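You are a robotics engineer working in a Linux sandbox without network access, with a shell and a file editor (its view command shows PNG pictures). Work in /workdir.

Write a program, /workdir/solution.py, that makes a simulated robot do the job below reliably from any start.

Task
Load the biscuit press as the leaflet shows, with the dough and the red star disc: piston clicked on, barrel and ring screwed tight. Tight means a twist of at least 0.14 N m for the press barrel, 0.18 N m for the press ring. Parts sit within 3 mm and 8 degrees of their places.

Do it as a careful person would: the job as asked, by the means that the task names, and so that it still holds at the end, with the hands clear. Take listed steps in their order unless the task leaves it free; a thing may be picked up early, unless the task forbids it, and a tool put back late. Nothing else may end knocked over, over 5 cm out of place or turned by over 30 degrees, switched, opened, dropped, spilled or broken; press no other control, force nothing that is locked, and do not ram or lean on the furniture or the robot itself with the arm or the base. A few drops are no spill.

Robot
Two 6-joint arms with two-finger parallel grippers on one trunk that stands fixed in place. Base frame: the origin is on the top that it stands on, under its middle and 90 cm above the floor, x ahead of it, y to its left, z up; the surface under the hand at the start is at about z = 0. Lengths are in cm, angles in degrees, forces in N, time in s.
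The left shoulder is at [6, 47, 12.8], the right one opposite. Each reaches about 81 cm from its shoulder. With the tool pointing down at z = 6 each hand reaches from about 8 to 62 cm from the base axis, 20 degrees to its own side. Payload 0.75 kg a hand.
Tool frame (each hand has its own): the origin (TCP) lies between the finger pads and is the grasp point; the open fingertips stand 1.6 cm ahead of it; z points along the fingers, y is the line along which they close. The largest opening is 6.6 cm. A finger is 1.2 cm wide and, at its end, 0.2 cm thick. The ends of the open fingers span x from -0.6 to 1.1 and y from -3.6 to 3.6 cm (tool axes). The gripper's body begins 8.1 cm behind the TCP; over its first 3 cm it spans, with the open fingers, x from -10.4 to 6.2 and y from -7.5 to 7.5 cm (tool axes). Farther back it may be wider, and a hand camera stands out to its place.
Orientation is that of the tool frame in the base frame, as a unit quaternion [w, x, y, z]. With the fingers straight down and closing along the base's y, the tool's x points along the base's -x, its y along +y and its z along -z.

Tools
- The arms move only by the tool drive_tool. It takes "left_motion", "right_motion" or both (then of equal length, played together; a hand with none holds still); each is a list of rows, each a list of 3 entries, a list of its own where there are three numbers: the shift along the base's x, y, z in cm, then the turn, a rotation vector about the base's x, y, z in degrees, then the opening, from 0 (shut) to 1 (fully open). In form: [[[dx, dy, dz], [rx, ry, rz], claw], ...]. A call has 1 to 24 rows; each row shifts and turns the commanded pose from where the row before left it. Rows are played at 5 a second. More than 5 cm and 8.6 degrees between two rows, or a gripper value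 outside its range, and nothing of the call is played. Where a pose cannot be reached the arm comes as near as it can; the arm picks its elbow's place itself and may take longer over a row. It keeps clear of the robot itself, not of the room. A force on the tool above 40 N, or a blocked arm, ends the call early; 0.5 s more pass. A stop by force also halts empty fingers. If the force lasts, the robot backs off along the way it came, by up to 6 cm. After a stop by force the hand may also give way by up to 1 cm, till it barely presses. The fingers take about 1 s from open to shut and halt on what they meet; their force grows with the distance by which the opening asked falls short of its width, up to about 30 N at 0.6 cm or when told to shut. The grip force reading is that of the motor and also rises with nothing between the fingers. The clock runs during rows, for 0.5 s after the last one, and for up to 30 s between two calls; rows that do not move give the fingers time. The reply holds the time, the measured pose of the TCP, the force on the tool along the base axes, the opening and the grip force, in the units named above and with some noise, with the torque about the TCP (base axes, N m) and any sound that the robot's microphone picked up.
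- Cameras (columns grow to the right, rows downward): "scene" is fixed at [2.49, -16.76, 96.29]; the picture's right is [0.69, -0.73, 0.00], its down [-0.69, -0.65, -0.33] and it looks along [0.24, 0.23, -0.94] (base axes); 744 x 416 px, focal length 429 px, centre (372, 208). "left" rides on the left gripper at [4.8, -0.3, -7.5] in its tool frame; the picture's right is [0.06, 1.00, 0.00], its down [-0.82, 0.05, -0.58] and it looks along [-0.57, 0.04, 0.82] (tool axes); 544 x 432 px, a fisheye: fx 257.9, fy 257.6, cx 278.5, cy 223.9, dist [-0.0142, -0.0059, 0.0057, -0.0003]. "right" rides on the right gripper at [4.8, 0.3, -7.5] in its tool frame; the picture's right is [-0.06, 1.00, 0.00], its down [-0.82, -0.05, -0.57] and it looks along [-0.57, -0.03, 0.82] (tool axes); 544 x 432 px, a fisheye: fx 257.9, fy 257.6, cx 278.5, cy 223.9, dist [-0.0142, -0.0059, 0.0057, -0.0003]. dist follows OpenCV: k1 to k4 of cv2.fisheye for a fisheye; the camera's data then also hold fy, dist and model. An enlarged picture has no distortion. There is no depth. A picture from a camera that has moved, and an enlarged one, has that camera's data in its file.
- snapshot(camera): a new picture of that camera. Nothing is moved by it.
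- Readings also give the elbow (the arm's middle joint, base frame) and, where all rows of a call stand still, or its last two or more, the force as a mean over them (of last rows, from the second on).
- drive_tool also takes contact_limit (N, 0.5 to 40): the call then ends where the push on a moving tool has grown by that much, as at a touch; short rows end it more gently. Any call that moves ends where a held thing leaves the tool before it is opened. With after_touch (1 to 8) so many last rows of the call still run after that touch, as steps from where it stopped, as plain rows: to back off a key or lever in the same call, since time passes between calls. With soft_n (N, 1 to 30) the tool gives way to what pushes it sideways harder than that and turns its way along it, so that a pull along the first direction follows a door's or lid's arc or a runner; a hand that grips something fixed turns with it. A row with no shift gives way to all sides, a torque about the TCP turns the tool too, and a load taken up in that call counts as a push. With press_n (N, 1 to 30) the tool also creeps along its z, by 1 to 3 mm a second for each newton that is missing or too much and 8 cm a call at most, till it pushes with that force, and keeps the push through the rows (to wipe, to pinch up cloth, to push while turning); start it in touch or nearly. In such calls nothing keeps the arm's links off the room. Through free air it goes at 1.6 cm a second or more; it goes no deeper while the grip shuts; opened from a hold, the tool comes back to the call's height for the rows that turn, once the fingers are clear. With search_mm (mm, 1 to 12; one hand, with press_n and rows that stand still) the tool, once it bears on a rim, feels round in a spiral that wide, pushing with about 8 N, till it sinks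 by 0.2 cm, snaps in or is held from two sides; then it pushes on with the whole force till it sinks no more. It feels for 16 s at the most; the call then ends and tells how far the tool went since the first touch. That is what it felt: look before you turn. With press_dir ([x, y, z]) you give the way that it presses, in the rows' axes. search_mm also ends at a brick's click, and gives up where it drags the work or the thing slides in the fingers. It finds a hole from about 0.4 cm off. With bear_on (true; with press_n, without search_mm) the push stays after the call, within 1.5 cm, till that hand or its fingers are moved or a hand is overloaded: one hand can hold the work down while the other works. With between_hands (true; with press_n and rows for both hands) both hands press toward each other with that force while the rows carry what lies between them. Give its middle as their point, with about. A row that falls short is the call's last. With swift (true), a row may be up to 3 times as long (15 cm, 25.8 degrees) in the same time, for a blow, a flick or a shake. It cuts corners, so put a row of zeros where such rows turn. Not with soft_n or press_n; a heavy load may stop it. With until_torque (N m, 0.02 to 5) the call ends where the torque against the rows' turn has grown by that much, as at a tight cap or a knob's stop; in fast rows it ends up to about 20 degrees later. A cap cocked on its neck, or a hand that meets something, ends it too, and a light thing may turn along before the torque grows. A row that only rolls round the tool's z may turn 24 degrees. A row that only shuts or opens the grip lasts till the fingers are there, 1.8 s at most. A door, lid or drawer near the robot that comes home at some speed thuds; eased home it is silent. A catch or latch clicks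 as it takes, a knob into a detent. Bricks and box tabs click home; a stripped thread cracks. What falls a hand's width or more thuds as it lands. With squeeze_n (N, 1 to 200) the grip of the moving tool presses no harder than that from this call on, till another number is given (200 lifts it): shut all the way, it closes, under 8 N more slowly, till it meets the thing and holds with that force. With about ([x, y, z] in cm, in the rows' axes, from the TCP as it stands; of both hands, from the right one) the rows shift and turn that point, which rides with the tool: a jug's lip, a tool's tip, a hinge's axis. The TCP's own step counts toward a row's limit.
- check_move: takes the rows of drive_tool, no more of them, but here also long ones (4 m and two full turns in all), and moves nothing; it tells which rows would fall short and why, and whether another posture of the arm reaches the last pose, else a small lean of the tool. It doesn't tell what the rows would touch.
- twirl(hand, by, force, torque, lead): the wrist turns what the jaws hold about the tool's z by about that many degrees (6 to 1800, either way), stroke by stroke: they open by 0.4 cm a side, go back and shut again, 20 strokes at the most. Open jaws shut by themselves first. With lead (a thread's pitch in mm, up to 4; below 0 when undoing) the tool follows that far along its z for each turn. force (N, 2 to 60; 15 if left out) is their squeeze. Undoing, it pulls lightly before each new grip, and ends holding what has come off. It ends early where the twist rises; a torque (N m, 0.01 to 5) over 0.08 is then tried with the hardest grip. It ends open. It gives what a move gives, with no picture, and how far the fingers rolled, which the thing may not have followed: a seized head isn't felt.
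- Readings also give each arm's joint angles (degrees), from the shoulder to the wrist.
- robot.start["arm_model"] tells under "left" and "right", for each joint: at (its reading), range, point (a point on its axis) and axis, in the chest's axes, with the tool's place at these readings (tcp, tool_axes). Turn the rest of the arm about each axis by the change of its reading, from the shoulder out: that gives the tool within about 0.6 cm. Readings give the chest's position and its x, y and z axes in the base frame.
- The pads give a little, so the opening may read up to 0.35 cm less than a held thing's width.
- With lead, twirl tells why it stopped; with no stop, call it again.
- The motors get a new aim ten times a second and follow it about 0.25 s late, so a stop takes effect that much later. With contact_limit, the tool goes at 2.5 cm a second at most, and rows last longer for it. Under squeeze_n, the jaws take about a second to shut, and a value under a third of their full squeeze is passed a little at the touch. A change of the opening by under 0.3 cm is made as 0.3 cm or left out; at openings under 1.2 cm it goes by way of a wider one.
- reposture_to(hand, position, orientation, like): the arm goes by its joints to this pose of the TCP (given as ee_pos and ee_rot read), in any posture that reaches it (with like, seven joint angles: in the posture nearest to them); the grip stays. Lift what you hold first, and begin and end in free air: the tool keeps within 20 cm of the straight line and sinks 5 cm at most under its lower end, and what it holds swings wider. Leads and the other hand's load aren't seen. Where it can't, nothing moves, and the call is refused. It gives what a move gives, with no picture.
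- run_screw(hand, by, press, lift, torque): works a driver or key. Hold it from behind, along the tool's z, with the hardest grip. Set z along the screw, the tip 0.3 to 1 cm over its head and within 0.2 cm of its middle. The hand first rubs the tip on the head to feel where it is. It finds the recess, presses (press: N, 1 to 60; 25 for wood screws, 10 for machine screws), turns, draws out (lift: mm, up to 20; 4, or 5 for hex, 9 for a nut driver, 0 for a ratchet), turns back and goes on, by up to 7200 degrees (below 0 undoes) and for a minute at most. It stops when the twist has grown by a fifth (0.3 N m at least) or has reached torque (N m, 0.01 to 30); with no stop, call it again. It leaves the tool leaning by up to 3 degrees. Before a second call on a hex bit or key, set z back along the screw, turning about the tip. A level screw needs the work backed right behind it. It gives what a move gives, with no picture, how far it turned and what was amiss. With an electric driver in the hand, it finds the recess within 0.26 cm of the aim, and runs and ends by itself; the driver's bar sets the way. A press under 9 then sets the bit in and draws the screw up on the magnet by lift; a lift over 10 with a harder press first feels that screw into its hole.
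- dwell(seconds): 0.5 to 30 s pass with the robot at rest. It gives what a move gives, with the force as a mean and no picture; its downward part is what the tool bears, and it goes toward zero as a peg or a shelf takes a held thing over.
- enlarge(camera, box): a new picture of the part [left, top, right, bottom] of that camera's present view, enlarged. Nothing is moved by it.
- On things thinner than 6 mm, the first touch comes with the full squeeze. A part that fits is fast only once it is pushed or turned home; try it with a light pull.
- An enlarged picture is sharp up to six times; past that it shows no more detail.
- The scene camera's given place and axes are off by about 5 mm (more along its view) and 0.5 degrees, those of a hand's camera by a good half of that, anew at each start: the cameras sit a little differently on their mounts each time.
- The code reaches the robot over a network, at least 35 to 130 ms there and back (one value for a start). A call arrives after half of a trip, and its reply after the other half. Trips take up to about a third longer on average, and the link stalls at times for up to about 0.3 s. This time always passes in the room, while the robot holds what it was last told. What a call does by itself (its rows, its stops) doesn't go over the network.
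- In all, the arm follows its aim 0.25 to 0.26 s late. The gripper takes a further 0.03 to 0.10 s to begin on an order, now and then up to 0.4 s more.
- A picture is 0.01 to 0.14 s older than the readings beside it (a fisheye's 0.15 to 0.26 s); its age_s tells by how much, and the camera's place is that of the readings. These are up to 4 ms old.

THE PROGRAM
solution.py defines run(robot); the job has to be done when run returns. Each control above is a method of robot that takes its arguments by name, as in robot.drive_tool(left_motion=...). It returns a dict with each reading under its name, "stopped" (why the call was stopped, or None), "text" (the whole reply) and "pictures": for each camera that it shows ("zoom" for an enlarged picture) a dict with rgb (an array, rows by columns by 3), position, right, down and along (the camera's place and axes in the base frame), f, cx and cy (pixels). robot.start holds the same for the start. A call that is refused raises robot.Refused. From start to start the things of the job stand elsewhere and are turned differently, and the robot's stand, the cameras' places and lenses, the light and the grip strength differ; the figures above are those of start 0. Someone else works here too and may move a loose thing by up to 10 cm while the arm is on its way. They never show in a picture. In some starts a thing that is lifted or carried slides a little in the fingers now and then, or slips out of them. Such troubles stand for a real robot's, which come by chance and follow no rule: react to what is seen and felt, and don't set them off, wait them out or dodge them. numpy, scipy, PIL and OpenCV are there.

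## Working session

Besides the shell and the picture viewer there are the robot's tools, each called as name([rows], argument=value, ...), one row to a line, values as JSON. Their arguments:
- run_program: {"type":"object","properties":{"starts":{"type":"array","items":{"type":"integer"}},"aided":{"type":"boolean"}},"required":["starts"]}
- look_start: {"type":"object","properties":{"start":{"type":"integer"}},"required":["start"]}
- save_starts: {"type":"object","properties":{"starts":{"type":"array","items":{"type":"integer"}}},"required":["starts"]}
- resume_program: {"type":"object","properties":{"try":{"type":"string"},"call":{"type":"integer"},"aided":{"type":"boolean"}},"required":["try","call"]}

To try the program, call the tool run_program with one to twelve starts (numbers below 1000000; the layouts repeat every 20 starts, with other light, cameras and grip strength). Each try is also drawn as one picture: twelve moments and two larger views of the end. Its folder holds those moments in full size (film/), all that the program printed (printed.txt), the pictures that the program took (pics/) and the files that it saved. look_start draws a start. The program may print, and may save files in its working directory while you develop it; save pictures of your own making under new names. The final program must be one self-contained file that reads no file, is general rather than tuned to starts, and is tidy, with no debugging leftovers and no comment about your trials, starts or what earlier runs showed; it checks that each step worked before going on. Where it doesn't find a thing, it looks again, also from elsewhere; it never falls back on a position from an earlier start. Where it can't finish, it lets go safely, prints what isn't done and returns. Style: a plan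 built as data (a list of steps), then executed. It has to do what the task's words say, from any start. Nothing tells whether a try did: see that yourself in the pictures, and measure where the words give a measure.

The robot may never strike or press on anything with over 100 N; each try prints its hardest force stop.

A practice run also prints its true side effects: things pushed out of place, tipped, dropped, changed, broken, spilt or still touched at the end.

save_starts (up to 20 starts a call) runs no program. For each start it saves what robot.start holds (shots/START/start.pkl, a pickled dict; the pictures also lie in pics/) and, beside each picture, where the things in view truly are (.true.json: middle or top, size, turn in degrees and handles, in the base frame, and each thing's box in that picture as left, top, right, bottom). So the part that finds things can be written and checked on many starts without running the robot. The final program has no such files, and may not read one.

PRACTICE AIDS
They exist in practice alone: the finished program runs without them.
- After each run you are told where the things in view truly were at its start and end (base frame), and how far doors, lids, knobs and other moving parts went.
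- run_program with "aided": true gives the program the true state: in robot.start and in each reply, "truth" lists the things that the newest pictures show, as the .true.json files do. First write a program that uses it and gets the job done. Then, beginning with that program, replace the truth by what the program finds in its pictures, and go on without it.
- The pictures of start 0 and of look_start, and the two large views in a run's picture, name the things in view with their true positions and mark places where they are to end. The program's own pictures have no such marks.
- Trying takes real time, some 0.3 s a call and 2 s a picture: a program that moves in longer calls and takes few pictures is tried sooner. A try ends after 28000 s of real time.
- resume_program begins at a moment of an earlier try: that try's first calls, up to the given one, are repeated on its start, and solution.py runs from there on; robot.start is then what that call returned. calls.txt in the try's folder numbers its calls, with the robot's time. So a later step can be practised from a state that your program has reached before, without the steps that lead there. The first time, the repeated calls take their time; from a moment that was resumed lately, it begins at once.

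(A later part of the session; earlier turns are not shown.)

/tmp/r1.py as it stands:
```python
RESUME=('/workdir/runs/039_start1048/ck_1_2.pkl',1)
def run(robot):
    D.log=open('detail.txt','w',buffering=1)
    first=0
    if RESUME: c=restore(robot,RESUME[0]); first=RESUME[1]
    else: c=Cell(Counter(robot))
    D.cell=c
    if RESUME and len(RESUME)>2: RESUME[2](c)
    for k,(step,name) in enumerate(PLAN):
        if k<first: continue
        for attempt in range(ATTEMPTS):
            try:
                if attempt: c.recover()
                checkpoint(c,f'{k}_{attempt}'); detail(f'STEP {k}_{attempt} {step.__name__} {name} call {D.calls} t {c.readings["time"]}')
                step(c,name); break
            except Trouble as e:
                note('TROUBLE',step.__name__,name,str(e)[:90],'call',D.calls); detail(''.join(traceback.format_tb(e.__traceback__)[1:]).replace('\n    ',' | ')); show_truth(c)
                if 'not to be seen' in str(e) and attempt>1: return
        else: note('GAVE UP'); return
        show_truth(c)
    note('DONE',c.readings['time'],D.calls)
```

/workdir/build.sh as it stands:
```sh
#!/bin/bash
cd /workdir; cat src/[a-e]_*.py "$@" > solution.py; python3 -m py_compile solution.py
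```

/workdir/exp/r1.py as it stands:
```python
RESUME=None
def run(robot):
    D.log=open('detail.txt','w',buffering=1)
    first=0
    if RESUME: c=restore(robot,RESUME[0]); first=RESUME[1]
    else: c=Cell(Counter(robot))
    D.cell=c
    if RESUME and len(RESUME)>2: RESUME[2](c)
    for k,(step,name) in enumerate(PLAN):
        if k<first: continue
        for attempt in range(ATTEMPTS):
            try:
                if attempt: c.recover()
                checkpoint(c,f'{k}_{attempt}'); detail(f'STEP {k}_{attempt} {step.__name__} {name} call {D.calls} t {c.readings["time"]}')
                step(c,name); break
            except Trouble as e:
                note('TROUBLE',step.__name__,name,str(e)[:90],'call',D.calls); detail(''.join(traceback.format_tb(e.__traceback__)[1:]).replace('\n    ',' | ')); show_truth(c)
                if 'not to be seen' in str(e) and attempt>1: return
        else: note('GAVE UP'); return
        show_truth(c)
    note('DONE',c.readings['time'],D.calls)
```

View /tmp/m.png

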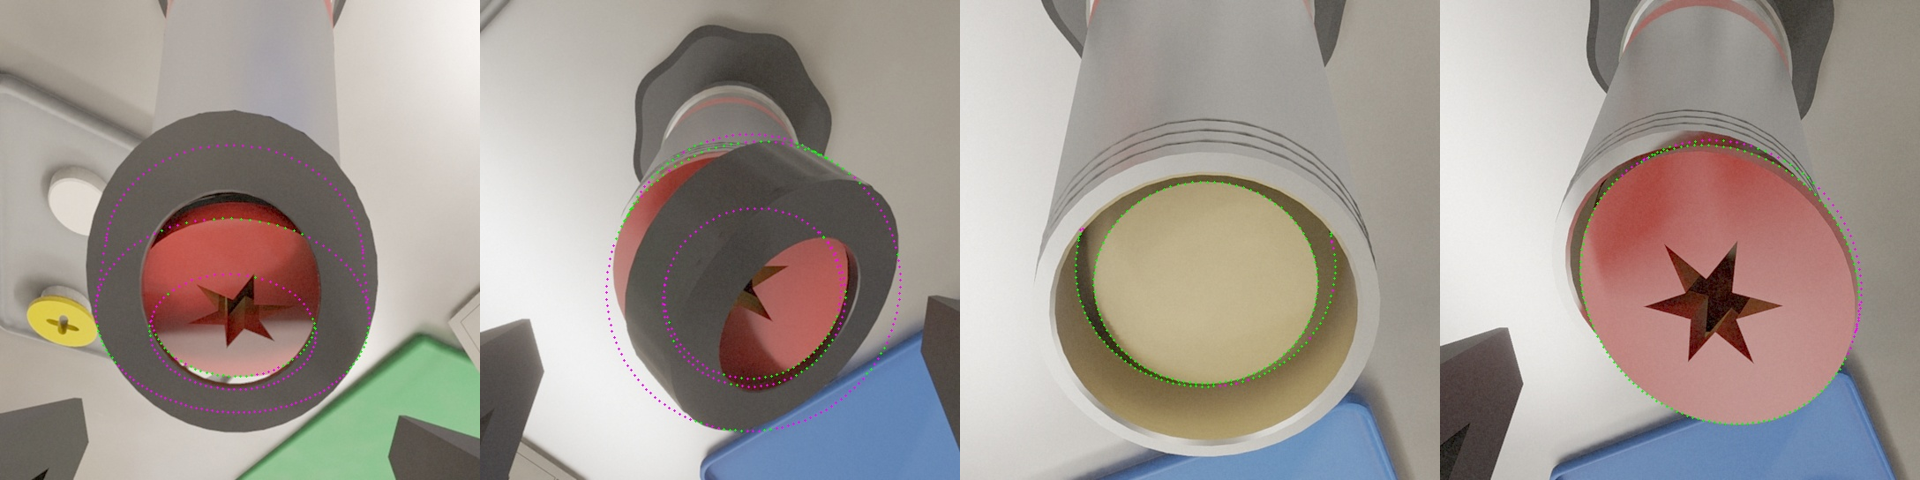

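```bash
cd /workdir && cat exp/drop.py; cat src/c_arm.py
```

```text
# ======================= dev only: lets go of parts in mid-carry, to practise the recovery
import random
DROPS={'piston':1,'barrel':1,'dough':1,'disc':2,'ring':2}
D.left=None; D.rng=None
def note(*a): print(*a,file=D.log); (a[0] in('DONE','GAVE UP')) and print(*a)
_ins=Cell.insert
def insert(self,arm,lean):
    if D.rng is None: D.rng=random.Random(int(self.robot.start['pictures']['scene']['rgb'].sum()))
    if DROPS.get(arm.held,0)>0:
        DROPS[arm.held]-=1; D.left=D.rng.uniform(2,14 if arm.held=='piston' else 26); D.arm=arm
    try: _ins(self,arm,lean)
    finally: D.left=None
Cell.insert=insert
_play=Arm.play
def play(self,twists,**o):
    if D.left is not None and self is D.arm:
        for k,t in enumerate(twists):
            D.left-=length(t[:3])
            if D.left<0:
                D.left=None
                if k>20: _play(self,twists[:k-20]); twists=twists[k-20:]; k=20
                rows=[[t[:3].tolist(),t[3:].tolist(),self.claw if i<k else 1.0] for i,t in enumerate(twists[:k+2])]
                self.cell.order('drive_tool',**{self.side+'_motion':rows}); self.cell.order('dwell',seconds=2.0)
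                T=truths(self.cell).get(self.held)
                detail('DROP',self.held,'from',(self.pose()*self.grasp).p.round(1).tolist(),'to',T and (T['centre'],T['tilt']),'press',self.cell.on_press(0)[:2].round(1).tolist())
                raise Trouble('dropped on purpose')
    return _play(self,twists,**o)
Arm.play=play
# ----------------------------------------------------------- the estimates

class Estimates:
    """A Kalman filter for what is off in each arm and its camera, and for where the parts stand."""

    def __init__(self):
        self.values, self.covariance, self.slots = np.zeros(0), np.zeros((0, 0)), {}

    def __getitem__(self, name):
        return self.values[self.slots[name]]

    def reset(self, name, values, spread):
        if name not in self.slots:
            self.slots[name] = len(self.values) + np.arange(len(values))
            self.values = np.r_[self.values, values]
            self.covariance = np.pad(self.covariance, (0, len(values)))
        slot = self.slots[name]
        self.values[slot] = values
        self.covariance[slot, :] = self.covariance[:, slot] = 0
        self.loosen(name, spread)

    def loosen(self, name, spread):
        slot = self.slots[name]
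        self.covariance[slot, slot] += np.square(spread)

    def update(self, misfit, noise, gate=np.inf):
        """Makes misfit() small. Beyond the gate nothing changes; tells if the measurement was taken."""
        before = self.values.copy()
        for attempt in range(3):
            now = misfit()
            rates = np.zeros((len(now), len(before)))
            for k in range(len(before)):
                self.values[k] += 1e-4
                rates[:, k] = (misfit() - now) * 1e4
                self.values[k] -= 1e-4
            expected = rates @ self.covariance @ rates.T + noise
            if attempt == 0 and now @ np.linalg.solve(expected, now) > gate ** 2:
                return False
            gain = np.linalg.solve(expected, rates @ self.covariance).T
            self.values = before - gain @ (now - rates @ (self.values - before))
        self.covariance = self.covariance - gain @ expected @ gain.T
        return True


# ------------------------------------------------------------------ an arm

class Arm:
    """One arm with its gripper and camera. Poses are true ones, as far as the estimates tell."""

    JOINTS = [0, 1, 3, 4, 5, 6]
    WIDEST = 6.6
    REACH = 59.0  # from the shoulder to the wrist
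    TOUCH = 8.0   # a bearing that the joints' friction alone does not give

    def __init__(self, cell, side):
        self.cell, self.side, self.estimates = cell, side, cell.estimates
        model = cell.robot.start["arm_model"][side]
        chest = np.array(cell.robot.start["chest position"])
        self.zero = np.array(model["at"])[self.JOINTS]
        self.ranges = np.array(model["range"])[self.JOINTS]
        self.points = np.array(model["point"])[self.JOINTS] + chest
        self.axes = unit(np.array(model["axis"])[self.JOINTS])
        self.home = self.read_pose()
        self.shoulder, self.wrist = self.points[1], self.home.inward(self.points[4])
        self.sense = np.sign(self.axes[5] @ self.home.axis)
        self.lens = cell.robot.start["pictures"][side]
        self.mount = self.home.inverse() * Camera(self.lens).pose
        self.estimates.reset(side + " joints", np.zeros(6), [1.0, 0.7, 0.7, 2.0, 2.0, 2.5])
        self.estimates.reset(side + " base", np.zeros(3), [0.4, 0.4, 0.4])
        self.estimates.reset(side + " mount", np.zeros(6), [0.3, 0.3, 0.4, 0.25, 0.25, 0.25])
        self.looked_from = self.joints()
        self.sag = np.zeros(2)
        self.claw = 1.0
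        self.held, self.grasp = None, None

    # readings

    def reading(self, name):
        return self.cell.readings[f"{self.side}_{name}"]

    def read_pose(self):
        w, x, y, z = self.reading("ee_rot")
        return Pose(self.reading("ee_pos"), Rotation.from_quat([x, y, z, w]).as_matrix())

    def joints(self):
        return np.array(self.reading("joint angles"))[self.JOINTS]

    def opening(self):
        return self.reading("grip_width")

    def bent_up(self):
        return self.joints()[4] < 0

    def roll(self):
        """The last joint's angle; it grows clockwise as seen from behind the hand."""
        return self.sense * self.joints()[5]

    def bearing(self):
        """How hard the tool bears down. The shoulder's torque tells that with the least friction in it."""
        points, axes, tool = self.chain(self.joints())
        torque = np.cross(axes[1], points[4] - points[1]) @ self.reading("ft_force")
        return float(torque / (np.cross(axes[1], tool.p - points[1]) @ UP))

    def twist(self):
        """How hard the tool twists clockwise, with the last joint's friction in it."""
        return float(-self.read_pose().axis @ self.reading("torque"))

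    def steady_twist(self):
        twists = [self.twist()]
        for _ in range(2):
            self.cell.order("dwell", seconds=0.5)
            twists.append(self.twist())
        return float(np.mean(twists))

    # kinematics

    def chain(self, joints):
        """The joints' points and axes, and the tool's pose, at these readings."""
        link, points, axes = Pose(np.zeros(3)), [], []
        for point, axis, angle in zip(self.points, self.axes, joints - self.zero):
            points.append(link.outward(point))
            axes.append(link.R @ axis)
            link = link.turned(axes[-1] * angle, points[-1])
        return np.array(points), np.array(axes), link * self.home

    def stretch(self, pose):
        return length(pose.outward(self.wrist) - self.shoulder)

    def lifted(self, pose, height):
        """The pose brought up to that height, or as near to it as the arm reaches."""
        offset = pose.outward(self.wrist) - self.shoulder
        headroom = np.sqrt(max(0.0, self.REACH ** 2 - offset[:2] @ offset[:2])) - offset[2]
        return pose.raised(max(0.0, min(height - pose.p[2], headroom)))

    def facing(self, point):
        """The yaw at which the hand's camera faces the shoulder from this point."""
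        return heading(point - self.shoulder)

    def posture(self, goal):
        """The joint angles for a pose, or None where it is out of easy reach."""
        if self.stretch(goal) > self.REACH:
            return None
        joints = self.zero.copy()
        for _ in range(20):
            points, axes, tool = self.chain(joints)
            error = np.r_[goal.p - tool.p, swing(tool.axis, goal.axis)]
            if length(error) < 0.2:
                joints[5] = wrap(joints[5] + self.sense * turn_vector(tool.R.T @ goal.R)[2])
                room = np.minimum(joints - self.ranges[:, 0], self.ranges[:, 1] - joints)
                return joints if room.min() > 3 and abs(joints[3]) < 85 and joints[4] > 20 else None
            rates = np.c_[np.radians(np.cross(axes, tool.p - points)), axes - np.outer(axes @ tool.axis, tool.axis)]
            step = np.linalg.lstsq(rates[:5].T, error, rcond=None)[0]
            joints[:5] += step * min(1.0, 20 / np.abs(step).max())
        return None

    def reaches(self, *goals):
        return all(self.posture(goal) is not None for goal in goals)

    def corrected(self, read, chain):
        for point, axis, error in list(zip(chain[0], chain[1], self.estimates[self.side + " joints"]))[::-1]:
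            read = read.turned(axis * error, point)
        return read.shifted(self.estimates[self.side + " base"])

    def pose(self):
        return self.corrected(self.read_pose(), self.chain(self.joints()))

    def true_mount(self):
        error = self.estimates[self.side + " mount"]
        return Pose(self.mount.p + error[:3], turn(error[3:]) @ self.mount.R)

    # looking

    def photograph(self, points=None, margin=0.0):
        """A picture, enlarged round the points if given, and a function for the tool's pose in it."""
        if points is None:
            picture = self.cell.robot.snapshot(camera=self.side)["pictures"][self.side]
        else:
            lens = Camera(self.lens, self.pose() * self.true_mount())
            pixels = np.clip(lens.pixels(points), 0, lens.size)
            half = np.ptp(pixels, axis=0).max() / 2 + margin * lens.f[0] / length(points.mean(0) - lens.pose.p)
            half = np.clip(half, 46, 150)
            middle = np.clip((pixels.min(0) + pixels.max(0)) / 2, half, lens.size - half)
            box = [float(v) for v in np.r_[middle - half, middle + half]]
            picture = self.cell.robot.enlarge(camera=self.side, box=box)["pictures"]["zoom"]
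        camera = Camera(picture)
        read, chain = camera.pose * self.mount.inverse(), self.chain(self.joints())
        travel = np.abs(self.joints() - self.looked_from)
        self.estimates.loosen(self.side + " joints", 0.01 + 0.003 * np.minimum(travel, 40))
        self.looked_from = self.joints()
        camera.pose = self.corrected(read, chain) * self.true_mount()
        return camera, lambda: self.corrected(read, chain)

    def calibrate_mount(self, least_match):
        """Finds how the camera sits on the hand from where the open fingers show; tells if that worked."""
        fingers = Fingers(self.opening())
        camera, tool = self.photograph(self.pose().outward(fingers.corners), 0.2)
        guesses = [tool().shifted(depth * camera.pose.axis) for depth in (0, 0.5, -0.5, 1, -1)]
        fit = find_shape(camera, fingers, guesses, 0.8, [0.4, 0.4, 0.5, 0.25, 0.25, 0.25], enough=0.92)
        seen = camera.pose.inverse() * fit.pose
        tips = np.array([[0.3, y, Fingers.TIP] for y in (-3.3, 3.3)])
        return fit.match > least_match and self.estimates.update(
            lambda: ((self.true_mount() * seen).outward(tips) - tips).ravel(), 0.025 ** 2 * np.eye(6), gate=6)

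    # moving

    def play(self, twists, **options):
        """Shifts and turns the tool, a row for each twist. Tells whether a torque limit stopped it."""
        askew = turn(swing(self.pose().axis, self.read_pose().axis))
        rows = [[twist[:3].tolist(), (askew @ twist[3:]).tolist(), self.claw] for twist in twists]
        for first in range(0, len(rows), 24):
            stopped = self.cell.order("drive_tool", **{self.side + "_motion": rows[first:first + 24]}, **options)
            if stopped and "until_torque" in options and "torque" in stopped:
                return True
            if stopped:
                raise Trouble(stopped)
        return False

    def path(self, start, goal, speed=2.5):
        """Eased poses from start to goal, the way round that keeps the last joint in its range."""
        tip = swing(start.axis, goal.axis)
        spin = turn_vector((turn(tip) @ start.R).T @ goal.R)[2]
        final = self.roll() + spin + wrap(self.facing(goal.p) - self.facing(start.p))
        spin += wrap(final) - final
        shift = goal.p - start.p
        count = int(np.ceil(max(length(shift) / speed, (length(tip) + abs(spin)) / 5.2, 1e-6)))
        share = np.linspace(0, 1, count + 1)
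        share = share * share * (3 - 2 * share)
        return [Pose(start.p + s * shift, turn(s * tip) @ start.R @ turn(s * spin * UP)) for s in share]

    def within(self, goal, distance):
        twist = self.pose().twist_to(goal)
        return length(twist[:3]) < distance and length(twist[3:]) < 4 * distance

    def move(self, *goals, speed=2.5):
        """Goes through poses in straight lines. Each has to be reached before the next is begun."""
        for goal in goals:
            for allowed in (0.4, 1.5, 1.5):
                if not self.within(goal, allowed):
                    poses = self.path(self.pose(), goal, speed)
                    self.play([a.twist_to(b) for a, b in zip(poses, poses[1:])] + [np.zeros(6)])
            if not self.within(goal, 2.0):
                raise Trouble(f"the {self.side} arm does not get where it should")

    def bend_wrist(self, goal, bend):
        """Goes by the joints to a pose in free air, with the wrist bent down (above 0) or up."""
        x, y, z, w = Rotation.from_matrix(goal.R).as_quat()
        like = list(self.reading("joint angles"))
        like[4:] = 0.0, bend, 0.0
        self.cell.order("reposture_to", hand=self.side, position=goal.p.tolist(), orientation=[w, x, y, z], like=like)
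        if not self.within(goal, 3.0):
            raise Trouble(f"the {self.side} arm does not get where it should")

    def step(self, goal, pace=2.0, **options):
        twist = self.pose().twist_to(goal)
        count = int(np.ceil(max(length(twist[:3]) / 0.4, length(twist[3:]) / pace, 1)))
        return self.play([twist / count] * count, **options)

    def descend(self, goal, point=UP, within=0.1, stride=3.0):
        """Comes straight down to a pose in steps, each of which mends what is off to the side.

        The joints' friction then acts one way only. point: the place on the tool that has to be true.
        Ends at a touch. Tells how much higher than the goal the tool is.
        """
        tries = 5
        for _ in range(60):
            pose = self.pose()
            off = pose.outward(point) - goal.outward(point)
            true = length(off[:2]) < within and length(swing(pose.axis, goal.axis)) < 12 * within
            tries -= off[2] < 0.1
            if (off[2] < 0.1 and true) or tries < 0 or self.bearing() > self.TOUCH:
                break
            down = np.clip(off[2], 0, np.clip(off[2] / 2, 0.3, stride))
            self.step(goal.raised(max(off[2], -0.3) - down))
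        return off[2]

    def rise(self, height):
        """Goes straight up in steps, each of which mends what is off to the side."""
        goal = self.pose().raised(height)
        for _ in range(30):
            rest = goal.p[2] - self.pose().p[2]
            if rest < 0.15:
                break
            self.step(goal.raised(-max(rest - 0.5, 0)))

    def bear(self, spot, force, angle=0.0, **options):
        """One step with the hand upright over a spot: nearer to bearing with a force, and round by an angle.

        The hand hangs a little under its command. It is turned about the commanded axis, so that it does not wobble;
        what wobble is left tells how that axis lies.
        """
        pose = self.pose()
        lift = np.clip((self.bearing() - force) / 16, -0.4, 0.4) - PITCH * angle / 360
        twist = np.r_[0.3 * (spot - pose.p)[:2], lift, 0.6 * swing(pose.axis, -UP) + angle * unit(np.r_[self.sag, -1])]
        count = int(np.ceil(max(length(twist[3:]) / 8.2, 1)))
        stopped = self.play([twist / count] * count, **options)
        if angle > 30 and not stopped:
            wobble = self.pose().axis[:2] - 0.4 * pose.axis[:2]
            self.sag += 0.5 * np.linalg.solve(turn(-angle * UP)[:2, :2] - np.eye(2), wobble)
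        return stopped

    def draw(self, shift, force):
        """Goes along a level line in small steps, bearing down with about a force."""
        start = self.pose()
        for share in np.linspace(0.1, 1, 10):
            height = self.pose().p[2] - start.p[2] + np.clip((self.bearing() - force) / 12, -0.35, 0.2)
            self.step(start.shifted(share * shift).raised(max(height, -1.2)))

    def ease_off(self):
        """Takes the push off what the tool bears on."""
        pose = self.pose()
        for count in range(12):
            if self.bearing() < (2 if count else 5.5):
                break
            self.step(pose.raised(self.pose().p[2] - pose.p[2] + min(0.4, 0.1 + self.bearing() / 20)))

    def set_opening(self, opening, squeeze=200):
        self.claw = float(np.clip(opening / self.WIDEST, 0, 1))
        self.play([np.zeros(6)] * 3, squeeze_n=squeeze)
```

```bash
cd /workdir && sed -i "s/^DROPS=.*/DROPS={'piston':1,'barrel':1,'dough':1,'disc':1,'ring':1}/" exp/drop.py && ./build.sh exp/dbg.py exp/drop.py exp/r1.py
```

```text
(no output)
```

run_program(starts=[3061,3063,3066,3070,3072,3077], aided=true)

```text
start 3061: the program ran to its end; ended at 1569 s after 1333 calls; force stops 0; side effects: bp dough was dropped, not set down; picture: runs/061_start3061/film.png
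truly, at the start (base frame, cm): biscuit press head middle [13.9, -2.2, 4.4], turned -75.0 degrees; dough roll middle [22.3, -18.2, 4.3], turned 18.0 degrees; star disc middle [16.0, -18.2, 1.9], turned -90.0 degrees; press piston middle [20.2, 16.2, 1.3], turned 17.0 degrees; press barrel middle [28.1, 21.6, 6.4], turned -102.0 degrees; press ring middle [17.7, 25.0, 1.3], turned -170.0 degrees; biscuit press leaflet middle [50.1, 8.5, 13.3], turned -92.0 degrees; bar disc middle [26.0, -27.8, 1.9], turned -90.0 degrees; press parts tray middle [23.2, 22.6, 0.6], turned -102.0 degrees; press disc tray middle [21.0, -23.0, 0.7], turned -90.0 degrees; flower disc middle [16.0, -27.8, 1.9], turned -90.0 degrees; chopping board middle [55.0, -37.0, 0.7], turned 90.0 degrees
truly, at the end (base frame, cm): biscuit press head middle [15.0, -0.6, 4.4], turned 173.0 degrees; dough roll middle [15.1, -0.8, 13.2], turned 18.0 degrees; star disc middle [15.1, -0.6, 17.9], turned -156.0 degrees; press barrel middle [15.1, -0.6, 12.0], turned -55.0 degrees; press ring middle [15.1, -0.6, 17.8], turned -92.0 degrees; bar disc middle [26.1, -27.3, 1.9], turned -92.0 degrees; flower disc middle [16.1, -27.0, 1.9], turned -92.0 degrees; press parts tray middle [23.2, 22.6, 0.6], turned -102.0 degrees; press disc tray middle [21.2, -22.3, 0.7], turned -92.0 degrees; chopping board middle [55.0, -37.0, 0.7], turned 90.0 degrees; biscuit press leaflet middle [50.1, 8.5, 13.3], turned -92.0 degrees
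truly, parts that move: label drawer slides from 0 (shut) to 240 (open) mm: 0 at the start, 0 to 0 on the way, 0 at the end; scoop drawer slides from 0 (shut) to 240 (open) mm: 0 at the start, 0 to 0 on the way, 0 at the end
DONE 1568.8 1333

start 3063: the program ran to its end; ended at 1205 s after 1035 calls; force stops 0; side effects: none; picture: runs/061_start3063/film.png
truly, at the start (base frame, cm): biscuit press head middle [18.4, 0.6, 4.4], turned 19.0 degrees; dough roll middle [29.5, -13.9, 4.3], turned -43.0 degrees; star disc middle [21.0, -13.2, 1.9], turned -90.0 degrees; press piston middle [25.0, 18.0, 1.3], turned 3.0 degrees; press barrel middle [30.8, 24.8, 6.4], turned -82.0 degrees; press ring middle [18.6, 29.4, 1.3], turned -65.0 degrees; press parts tray middle [25.9, 24.1, 0.6], turned -82.0 degrees; bar disc middle [31.0, -22.8, 1.9], turned -90.0 degrees; press disc tray middle [26.0, -18.0, 0.7], turned -90.0 degrees; flower disc middle [21.0, -22.8, 1.9], turned -90.0 degrees; biscuit press leaflet middle [60.3, 11.2, 13.3], turned -89.0 degrees; chopping board middle [60.0, -32.0, 0.7], turned 90.0 degrees
truly, at the end (base frame, cm): biscuit press head middle [19.7, 0.4, 4.4], turned 118.0 degrees; dough roll middle [19.7, 0.4, 13.2], turned 83.0 degrees; star disc middle [19.8, 0.4, 17.9], turned -115.0 degrees; press barrel middle [19.8, 0.3, 12.0], turned 164.0 degrees; press ring middle [19.8, 0.3, 17.8], turned -6.0 degrees; flower disc middle [21.0, -22.8, 1.9], turned -90.0 degrees; bar disc middle [31.0, -22.8, 1.9], turned -90.0 degrees; press parts tray middle [25.9, 24.3, 0.6], turned -83.0 degrees; press disc tray middle [26.0, -18.0, 0.7], turned -90.0 degrees; chopping board middle [60.0, -32.0, 0.7],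 turned 90.0 degrees
DONE 1205.0 1035

start 3066: the program ran to its end; ended at 1247 s after 1077 calls; force stops 0; side effects: none; picture: runs/061_start3066/film.png
truly, at the start (base frame, cm): biscuit press head middle [19.7, -4.3, 4.4], turned 17.0 degrees; dough roll middle [31.4, -27.6, 4.3], turned -89.0 degrees; star disc middle [21.1, -22.1, 1.9], turned -103.0 degrees; press piston middle [20.6, 12.3, 1.3], turned -17.0 degrees; press barrel middle [31.0, 14.0, 6.4], turned -90.0 degrees; press ring middle [22.0, 20.3, 1.3], turned 143.0 degrees; biscuit press leaflet middle [53.7, 8.6, 13.3], turned -91.0 degrees; bar disc middle [28.7, -33.6, 1.9], turned -103.0 degrees; press parts tray middle [26.0, 14.0, 0.6], turned -90.0 degrees; press disc tray middle [24.9, -27.9, 0.7], turned -103.0 degrees; flower disc middle [19.0, -31.4, 1.9], turned -103.0 degrees; chopping board middle [60.0, -42.0, 0.7], turned 90.0 degrees
truly, at the end (base frame, cm): biscuit press head middle [17.0, -3.5, 4.4], turned -72.0 degrees; dough roll middle [16.9, -3.3, 13.2], turned -12.0 degrees; star disc middle [16.9, -3.5, 17.9], turned -96.0 degrees; press barrel middle [16.9, -3.5, 12.0], turned 141.0 degrees; press ring middle [16.9, -3.5, 17.8], turned -59.0 degrees; bar disc middle [28.7, -33.7, 1.9], turned -102.0 degrees; flower disc middle [18.9, -31.5, 1.9], turned -102.0 degrees; press disc tray middle [24.8, -28.0, 0.7], turned -102.0 degrees; press parts tray middle [25.9, 14.3, 0.6], turned -90.0 degrees; biscuit press leaflet middle [53.7, 8.6, 13.3], turned -91.0 degrees; chopping board middle [60.0, -42.0, 0.7], turned 90.0 degrees
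truly, parts that move: label drawer slides from 0 (shut) to 240 (open) mm: 0 at the start, 0 to 0 on the way, 0 at the end
DONE 1246.8 1077

start 3070: the program ran to its end; ended at 903 s after 745 calls; force stops 0; side effects: none; picture: runs/061_start3070/film.png
truly, at the start (base frame, cm): biscuit press head middle [19.0, -1.2, 4.4], turned -34.0 degrees; dough roll middle [30.8, -18.6, 4.3], turned -93.0 degrees; star disc middle [20.8, -18.1, 1.9], turned -93.0 degrees; press piston middle [26.6, 16.3, 1.3], turned -75.0 degrees; press barrel middle [35.0, 23.3, 6.4], turned -75.0 degrees; press ring middle [24.6, 23.4, 1.3], turned 155.0 degrees; press parts tray middle [30.2, 22.0, 0.6], turned -75.0 degrees; bar disc middle [30.3, -28.2, 1.9], turned -93.0 degrees; press disc tray middle [25.5, -23.1, 0.7], turned -93.0 degrees; flower disc middle [20.3, -27.7, 1.9], turned -93.0 degrees; biscuit press leaflet middle [58.9, 13.2, 13.3], turned -91.0 degrees; chopping board middle [60.0, -37.0, 0.7], turned 90.0 degrees
truly, at the end (base frame, cm): biscuit press head middle [19.3, -1.5, 4.4], turned -54.0 degrees; dough roll middle [19.3, -1.5, 13.2], turned 92.0 degrees; star disc middle [20.6, -9.7, 0.5], turned -140.0 degrees; press piston middle [19.3, -1.4, 8.4], turned -69.0 degrees; press barrel middle [19.3, -1.4, 12.0], turned -87.0 degrees; press ring middle [24.6, 23.4, 1.3], turned 155.0 degrees; press parts tray middle [30.2, 22.0, 0.6], turned -75.0 degrees; press disc tray middle [25.5, -23.1, 0.7], turned -93.0 degrees; flower disc middle [20.3, -27.7, 1.9], turned -93.0 degrees; bar disc middle [29.5, -29.0, 1.9], turned -81.0 degrees
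GAVE UP

start 3072: the program ran to its end; ended at 1457 s after 1256 calls; force stops 0; side effects: none; picture: runs/061_start3072/film.png
truly, at the start (base frame, cm): biscuit press head middle [21.1, -8.2, 4.4], turned 153.0 degrees; dough roll middle [27.0, -23.4, 4.3], turned 49.0 degrees; star disc middle [18.6, -22.5, 1.9], turned -99.0 degrees; press piston middle [19.7, 11.7, 1.3], turned -8.0 degrees; press barrel middle [26.0, 14.0, 6.4], turned -90.0 degrees; press ring middle [17.8, 20.2, 1.3], turned 136.0 degrees; bar disc middle [27.0, -33.5, 1.9], turned -99.0 degrees; biscuit press leaflet middle [53.8, 3.7, 13.3], turned -95.0 degrees; press disc tray middle [22.8, -28.0, 0.7], turned -99.0 degrees; flower disc middle [17.1, -31.9, 1.9], turned -99.0 degrees; press parts tray middle [21.0, 14.0, 0.6], turned -90.0 degrees; chopping board middle [55.0, -42.0, 0.7], turned 90.0 degrees
truly, at the end (base frame, cm): biscuit press head middle [19.9, -7.8, 4.4], turned 75.0 degrees; dough roll middle [19.9, -7.6, 13.2], turned 38.0 degrees; star disc middle [20.0, -7.7, 17.9], turned 169.0 degrees; press barrel middle [19.9, -7.8, 12.0], turned -118.0 degrees; press ring middle [19.9, -7.8, 17.8], turned -144.0 degrees; bar disc middle [27.7, -35.4, 1.9], turned -96.0 degrees; flower disc middle [17.7, -34.2, 1.9], turned -96.0 degrees; press disc tray middle [23.2, -30.1, 0.7], turned -96.0 degrees; press parts tray middle [21.0, 14.2, 0.6], turned -90.0 degrees; chopping board middle [55.0, -42.0, 0.7], turned 90.0 degrees
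DONE 1457.2 1256

start 3077: the program ran to its end; ended at 1335 s after 1099 calls; force stops 0; side effects: none; picture: runs/061_start3077/film.png
truly, at the start (base frame, cm): biscuit press head middle [22.7, 0.1, 4.4], turned -128.0 degrees; dough roll middle [35.5, -20.1, 4.3], turned 7.0 degrees; star disc middle [25.8, -18.2, 1.9], turned -90.0 degrees; press piston middle [28.6, 13.7, 1.3], turned 62.0 degrees; press barrel middle [36.0, 19.3, 6.4], turned -87.0 degrees; press ring middle [24.0, 24.4, 1.3], turned 108.0 degrees; press parts tray middle [31.0, 19.1, 0.6], turned -87.0 degrees; press disc tray middle [30.8, -23.0, 0.7], turned -90.0 degrees; bar disc middle [35.7, -27.9, 1.9], turned -90.0 degrees; flower disc middle [25.7, -27.8, 1.9], turned -90.0 degrees; biscuit press leaflet middle [63.5, 7.7, 13.3], turned -94.0 degrees
truly, at the end (base frame, cm): biscuit press head middle [18.5, -6.3, 4.4], turned 151.0 degrees; dough roll middle [18.7, -6.4, 13.2], turned 84.0 degrees; star disc middle [18.5, -6.3, 17.9], turned -92.0 degrees; press barrel middle [18.6, -6.3, 12.0], turned 78.0 degrees; press ring middle [18.6, -6.3, 17.8], turned -152.0 degrees; flower disc middle [25.7, -27.8, 1.9], turned -90.0 degrees; bar disc middle [35.7, -27.9, 1.9], turned -90.0 degrees; press disc tray middle [30.8, -23.0, 0.7], turned -90.0 degrees; press parts tray middle [30.9, 19.1, 0.6], turned -87.0 degrees
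DONE 1334.6 1099
```

```bash
cd /workdir && grep -nE "DROP|TROUBLE|find |File|best_grip|stance" runs/061_start3070/detail.txt | grep -v stance | tail -40 | cut -c1-260; grep -E "TRUTH  disc" runs/061_start3070/detail.txt | tail -2
```

```text
921:  File "solution.py", line 1145, in travel | self.go(arm, goal) | ~~~~~~~^^^^^^^^^^^
922:  File "solution.py", line 1165, in go | arm.move(*min(ways, key=lambda way: way[0])[1], goal) | ~~~~~~~~^^^^^^^^^^^^^^^^^^^^^^^^^^^^^^^^^^^^^^^^^^^^^
923:  File "solution.py", line 742, in move | self.play([a.twist_to(b) for a, b in zip(poses, poses[1:])] + [np.zeros(6)]) | ~~~~~~~~~^^^^^^^^^^^^^^^^^^^^^^^^^^^^^^^^^^^^^^^^^^^^^^^^^^^^^^^^^^^^^^^^^^^
924:  File "solution.py", line 1763, in play | raise Trouble('dropped on purpose')
951:   find disc: err 0.9 at [20.6, -9.7, 0.5] tilt 180
962:TROUBLE put_on disc no way to take the disc and bring it to its place call 738
963:  File "solution.py", line 1499, in put_on | (self.turn_over if name in UPTURNED else self.stand_up)(name) | ~~~~~~~~~~~~~~~~~~~~~~~~~~~~~~~~~~~~~~~~~~~~~~~~~~~~~~~^^^^^^
964:  File "solution.py", line 1329, in turn_over | grip = self.plan_turning(name)
965:  File "solution.py", line 1257, in plan_turning | return self.best_grip(name, grips) |        ~~~~~~~~~~~~~~^^^^^^^^^^^^^
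967:  File "solution.py", line 1224, in best_grip | raise Trouble(f"no way to take the {name} and bring it to its place")
986:TROUBLE put_on disc no way to take the disc and bring it to its place call 739
987:  File "solution.py", line 1499, in put_on | (self.turn_over if name in UPTURNED else self.stand_up)(name) | ~~~~~~~~~~~~~~~~~~~~~~~~~~~~~~~~~~~~~~~~~~~~~~~~~~~~~~~^^^^^^
988:  File "solution.py", line 1329, in turn_over | grip = self.plan_turning(name)
989:  File "solution.py", line 1257, in plan_turning | return self.best_grip(name, grips) |        ~~~~~~~~~~~~~~^^^^^^^^^^^^^
991:  File "solution.py", line 1224, in best_grip | raise Trouble(f"no way to take the {name} and bring it to its place")
1010:TROUBLE put_on disc no way to take the disc and bring it to its place call 740
1011:  File "solution.py", line 1499, in put_on | (self.turn_over if name in UPTURNED else self.stand_up)(name) | ~~~~~~~~~~~~~~~~~~~~~~~~~~~~~~~~~~~~~~~~~~~~~~~~~~~~~~~^^^^^^
1012:  File "solution.py", line 1329, in turn_over | grip = self.plan_turning(name)
1013:  File "solution.py", line 1257, in plan_turning | return self.best_grip(name, grips) |        ~~~~~~~~~~~~~~^^^^^^^^^^^^^
1015:  File "solution.py", line 1224, in best_grip | raise Trouble(f"no way to take the {name} and bring it to its place")
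1034:TROUBLE put_on disc no way to take the disc and bring it to its place call 741
1035:  File "solution.py", line 1499, in put_on | (self.turn_over if name in UPTURNED else self.stand_up)(name) | ~~~~~~~~~~~~~~~~~~~~~~~~~~~~~~~~~~~~~~~~~~~~~~~~~~~~~~~^^^^^^
1036:  File "solution.py", line 1329, in turn_over | grip = self.plan_turning(name)
1037:  File "solution.py", line 1257, in plan_turning | return self.best_grip(name, grips) |        ~~~~~~~~~~~~~~^^^^^^^^^^^^^
1039:  File "solution.py", line 1224, in best_grip | raise Trouble(f"no way to take the {name} and bring it to its place")
1058:TROUBLE put_on disc no way to take the disc and bring it to its place call 742
1059:  File "solution.py", line 1499, in put_on | (self.turn_over if name in UPTURNED else self.stand_up)(name) | ~~~~~~~~~~~~~~~~~~~~~~~~~~~~~~~~~~~~~~~~~~~~~~~~~~~~~~~^^^^^^
1060:  File "solution.py", line 1329, in turn_over | grip = self.plan_turning(name)
1061:  File "solution.py", line 1257, in plan_turning | return self.best_grip(name, grips) |        ~~~~~~~~~~~~~~^^^^^^^^^^^^^
1063:  File "solution.py", line 1224, in best_grip | raise Trouble(f"no way to take the {name} and bring it to its place")
1082:TROUBLE put_on disc no way to take the disc and bring it to its place call 743
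1083:  File "solution.py", line 1499, in put_on | (self.turn_over if name in UPTURNED else self.stand_up)(name) | ~~~~~~~~~~~~~~~~~~~~~~~~~~~~~~~~~~~~~~~~~~~~~~~~~~~~~~~^^^^^^
1084:  File "solution.py", line 1329, in turn_over | grip = self.plan_turning(name)
1085:  File "solution.py", line 1257, in plan_turning | return self.best_grip(name, grips) |        ~~~~~~~~~~~~~~^^^^^^^^^^^^^
1087:  File "solution.py", line 1224, in best_grip | raise Trouble(f"no way to take the {name} and bring it to its place")
1106:TROUBLE put_on disc no way to take the disc and bring it to its place call 744
1107:  File "solution.py", line 1499, in put_on | (self.turn_over if name in UPTURNED else self.stand_up)(name) | ~~~~~~~~~~~~~~~~~~~~~~~~~~~~~~~~~~~~~~~~~~~~~~~~~~~~~~~^^^^^^
1108:  File "solution.py", line 1329, in turn_over | grip = self.plan_turning(name)
1109:  File "solution.py", line 1257, in plan_turning | return self.best_grip(name, grips) |        ~~~~~~~~~~~~~~^^^^^^^^^^^^^
1111:  File "solution.py", line 1224, in best_grip | raise Trouble(f"no way to take the {name} and bring it to its place")
   TRUTH  disc [20.6, -9.7, 0.5] yaw -140.0 tilt 180 [0.0, 1.0]
   TRUTH  disc [20.6, -9.7, 0.5] yaw -140.0 tilt 180 [0.0, 1.0]
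```

```bash
cd /workdir && for s in 3061 3063 3066 3072 3077; do echo == $s; grep -E "DROP|TROUBLE|find " runs/061_start$s/detail.txt | grep -v "on purpose" | cut -c1-200; done
```

```text
== 3061
   find head: err 0.8 barrel: err 0.4 dough: err 0.5 disc: err 0.5 ring: err 0.2 piston: err 0.4
TROUBLE stand head the head is not where it was call 30
   find head: err 0.3 at [9.2, -8.1, 4.4] tilt 0
DROP piston from [17.9, 6.0, 11.5] to ([20.4, 7.8, 0.9], 180) press [15.6, -1.0]
   find piston: err 0.3 at [20.4, 7.8, 0.9] tilt 180
   find piston: err 0.3 at [18.1, 9.7, 0.9] tilt 0
DROP barrel from [27.2, 17.2, 7.8] to ([28.4, 21.1, 6.4], 0) press [15.6, -1.3]
   find barrel: err 0.2 at [28.4, 21.1, 6.4] tilt 0
DROP dough from [21.3, -3.8, 23.6] to ([26.6, -6.8, 1.9], 90) press [15.9, -0.9]
   find dough: err 0.2 at [26.6, -6.8, 1.9] tilt 90
TROUBLE put_on dough stopped in row 7 (right hand): the held thing left the tool; the commanded pose is now the call 757
   find dough: err 0.2 at [17.9, -9.5, 2.0] tilt 90
DROP disc from [16.5, -17.0, 10.0] to ([16.3, -17.4, 1.9], 0) press [15.7, -0.7]
   find disc: err 0.2 at [16.3, -17.4, 1.9] tilt 0
DROP ring from [17.8, 24.9, 10.0] to ([17.5, 25.5, 1.3], 0) press [15.7, -0.6]
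   find ring: err 0.2 at [17.5, 25.5, 1.3] tilt 0
== 3063
   find head: err 0.5 barrel: err 0.3 dough: err 0.8 disc: err 1.5 piston: err 0.4
DROP piston from [24.1, 16.3, 10.3] to ([24.9, 17.5, 1.3], 0) press [18.0, 0.7]
   find piston: err 0.3 at [24.9, 17.5, 1.3] tilt 0
DROP barrel from [29.2, 20.2, 7.7] to ([31.1, 24.4, 6.4], 0) press [17.9, 0.7]
   find barrel: err 0.3 at [31.1, 24.4, 6.4] tilt 0
DROP dough from [28.2, -10.7, 10.5] to ([34.5, -11.1, 2.9], 81) press [18.6, 0.1]
   find dough: err 0.4 at [34.5, -11.1, 2.9] tilt 81
DROP disc from [20.8, -12.8, 12.2] to ([20.9, -12.9, 1.9], 0) press [18.5, 0.1]
   find disc: err 0.3 at [20.9, -12.9, 1.9] tilt 0
DROP ring from [18.7, 19.0, 17.3] to ([18.8, 24.7, 1.7], 8) press [18.6, 0.1]
   find ring: err 0.3 at [18.8, 24.7, 1.7] tilt 8
== 3066
   find head: err 0.2 barrel: err 0.2 dough: err 0.1 disc: err 0.2 ring: err 0.2 piston: err 0.3
DROP piston from [20.4, 0.2, 12.6] to ([20.9, 7.0, 1.3], 0) press [19.7, -4.5]
   find piston: err 0.4 at [20.9, 7.0, 1.3] tilt 0
DROP barrel from [26.2, 1.5, 13.9] to ([28.7, 16.6, 2.9], 90) press [19.5, -4.3]
   find barrel: err 0.3 at [28.7, 16.6, 2.9] tilt 90
DROP dough from [28.7, -20.0, 12.2] to ([23.9, -20.7, 2.8], 83) press [18.0, -3.9]
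   find dough: err 0.1 at [23.9, -20.7, 2.8] tilt 83
DROP disc from [19.3, -10.6, 20.5] to ([20.1, -14.0, 0.5], 0) press [17.9, -3.7]
   find disc: err 0.2 at [20.1, -14.0, 0.5] tilt 0
DROP ring from [20.6, 9.7, 19.3] to ([21.9, 14.1, 1.3], 0) press [18.0, -3.6]
   find ring: err 0.1 at [21.9, 14.1, 1.3] tilt 0
== 3072
   find head: err 1.8 barrel: err 0.6 dough: err 1.4 disc: err 1.3 ring: err 0.4 piston: err 0.4
TROUBLE put_on piston the piston is not where it was call 33
   find piston: err 0.3 at [14.7, 14.8, 1.3] tilt 0
DROP piston from [15.3, 9.2, 7.7] to ([15.3, 11.5, 1.3], 0) press [19.4, -7.6]
   find piston: err 0.4 at [15.3, 11.5, 1.3] tilt 0
DROP barrel from [25.4, -3.8, 13.7] to ([36.0, 4.6, 2.5], 90) press [20.3, -8.3]
   find barrel: err 0.9 at [36.0, 4.6, 2.5] tilt 90
DROP dough from [24.6, -18.1, 18.3] to ([30.4, -17.3, 2.7], 102) press [19.8, -8.2]
   find dough: err 0.9 at [30.4, -17.3, 2.7] tilt 102
DROP disc from [20.4, -9.2, 22.1] to ([19.8, -18.7, 1.6], 163) press [19.8, -8.0]
   find disc: err 1.0 at [19.8, -18.7, 1.6] tilt 163
TROUBLE put_on disc the fingers met something at the disc call 764
TROUBLE put_on disc the fingers met something at the disc call 792
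TROUBLE put_on disc the fingers met something at the disc call 823
   find disc: err 0.9 at [20.3, -19.1, 1.3] tilt 24
DROP ring from [17.2, 19.9, 12.5] to ([17.9, 20.0, 1.3], 0) press [19.7, -8.1]
   find ring: err 0.7 at [17.9, 20.0, 1.3] tilt 0
== 3077
   find head: err 0.4 barrel: err 0.6 dough: err 2.1 disc: err 0.5 ring: err 0.5 piston: err 0.9
TROUBLE stand head the head is not where it was call 38
   find head: err 0.3 at [21.1, -6.7, 4.4] tilt 0
DROP piston from [27.5, 13.5, 4.9] to ([28.6, 13.8, 1.3], 0) press [21.2, -7.0]
   find piston: err 1.1 at [28.6, 13.8, 1.3] tilt 0
DROP barrel from [29.5, 3.8, 12.2] to ([33.4, 0.7, 2.5], 90) press [21.4, -7.0]
   find barrel: err 0.1 at [33.4, 0.7, 2.5] tilt 90
DROP dough from [30.9, -14.7, 15.9] to ([41.8, -15.5, 2.9], 107) press [19.8, -6.3]
   find dough: err 0.0 at [41.8, -15.5, 2.9] tilt 107
DROP disc from [26.0, -18.2, 16.6] to ([26.0, -17.8, 1.9], 0) press [19.6, -6.1]
   find disc: err 0.1 at [26.0, -17.8, 1.9] tilt 0
DROP ring from [23.8, 24.0, 10.8] to ([24.2, 24.2, 1.3], 0) press [19.6, -6.1]
   find ring: err 0.3 at [24.2, 24.2, 1.3] tilt 0
```

```bash
cd /workdir && ./build.sh && mkdir -p old/final062 && cp solution.py old/final062/ && awk 'length>120' solution.py | wc -l; wc -l solution.py; grep -nE "open\(|pickle|truth|imwrite|print\(" solution.py; python3 - <<'E'
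import ast,re
src=open('/workdir/solution.py').read()
t=ast.parse(src)
names=[n.name for n in ast.walk(t) if isinstance(n,(ast.FunctionDef,ast.ClassDef))]
for n in ast.walk(t):
    if isinstance(n,ast.Assign):
        for tg in n.targets:
            for x in ast.walk(tg):
                if isinstance(x,ast.Name) and x.id.isupper(): names.append(x.id)
print([n for n in set(names) if len(re.findall(r'\b'+n+r'\b',src))<2])
E
```

```text
0
1632 solution.py
1619:            print(f"{title(step, name)}: {trouble}")
1630:            print("Not done:", ", ".join(title(*rest) for rest in PLAN[number:]))
1632:    print("The press is loaded.")
['__mul__', '__getitem__']
```

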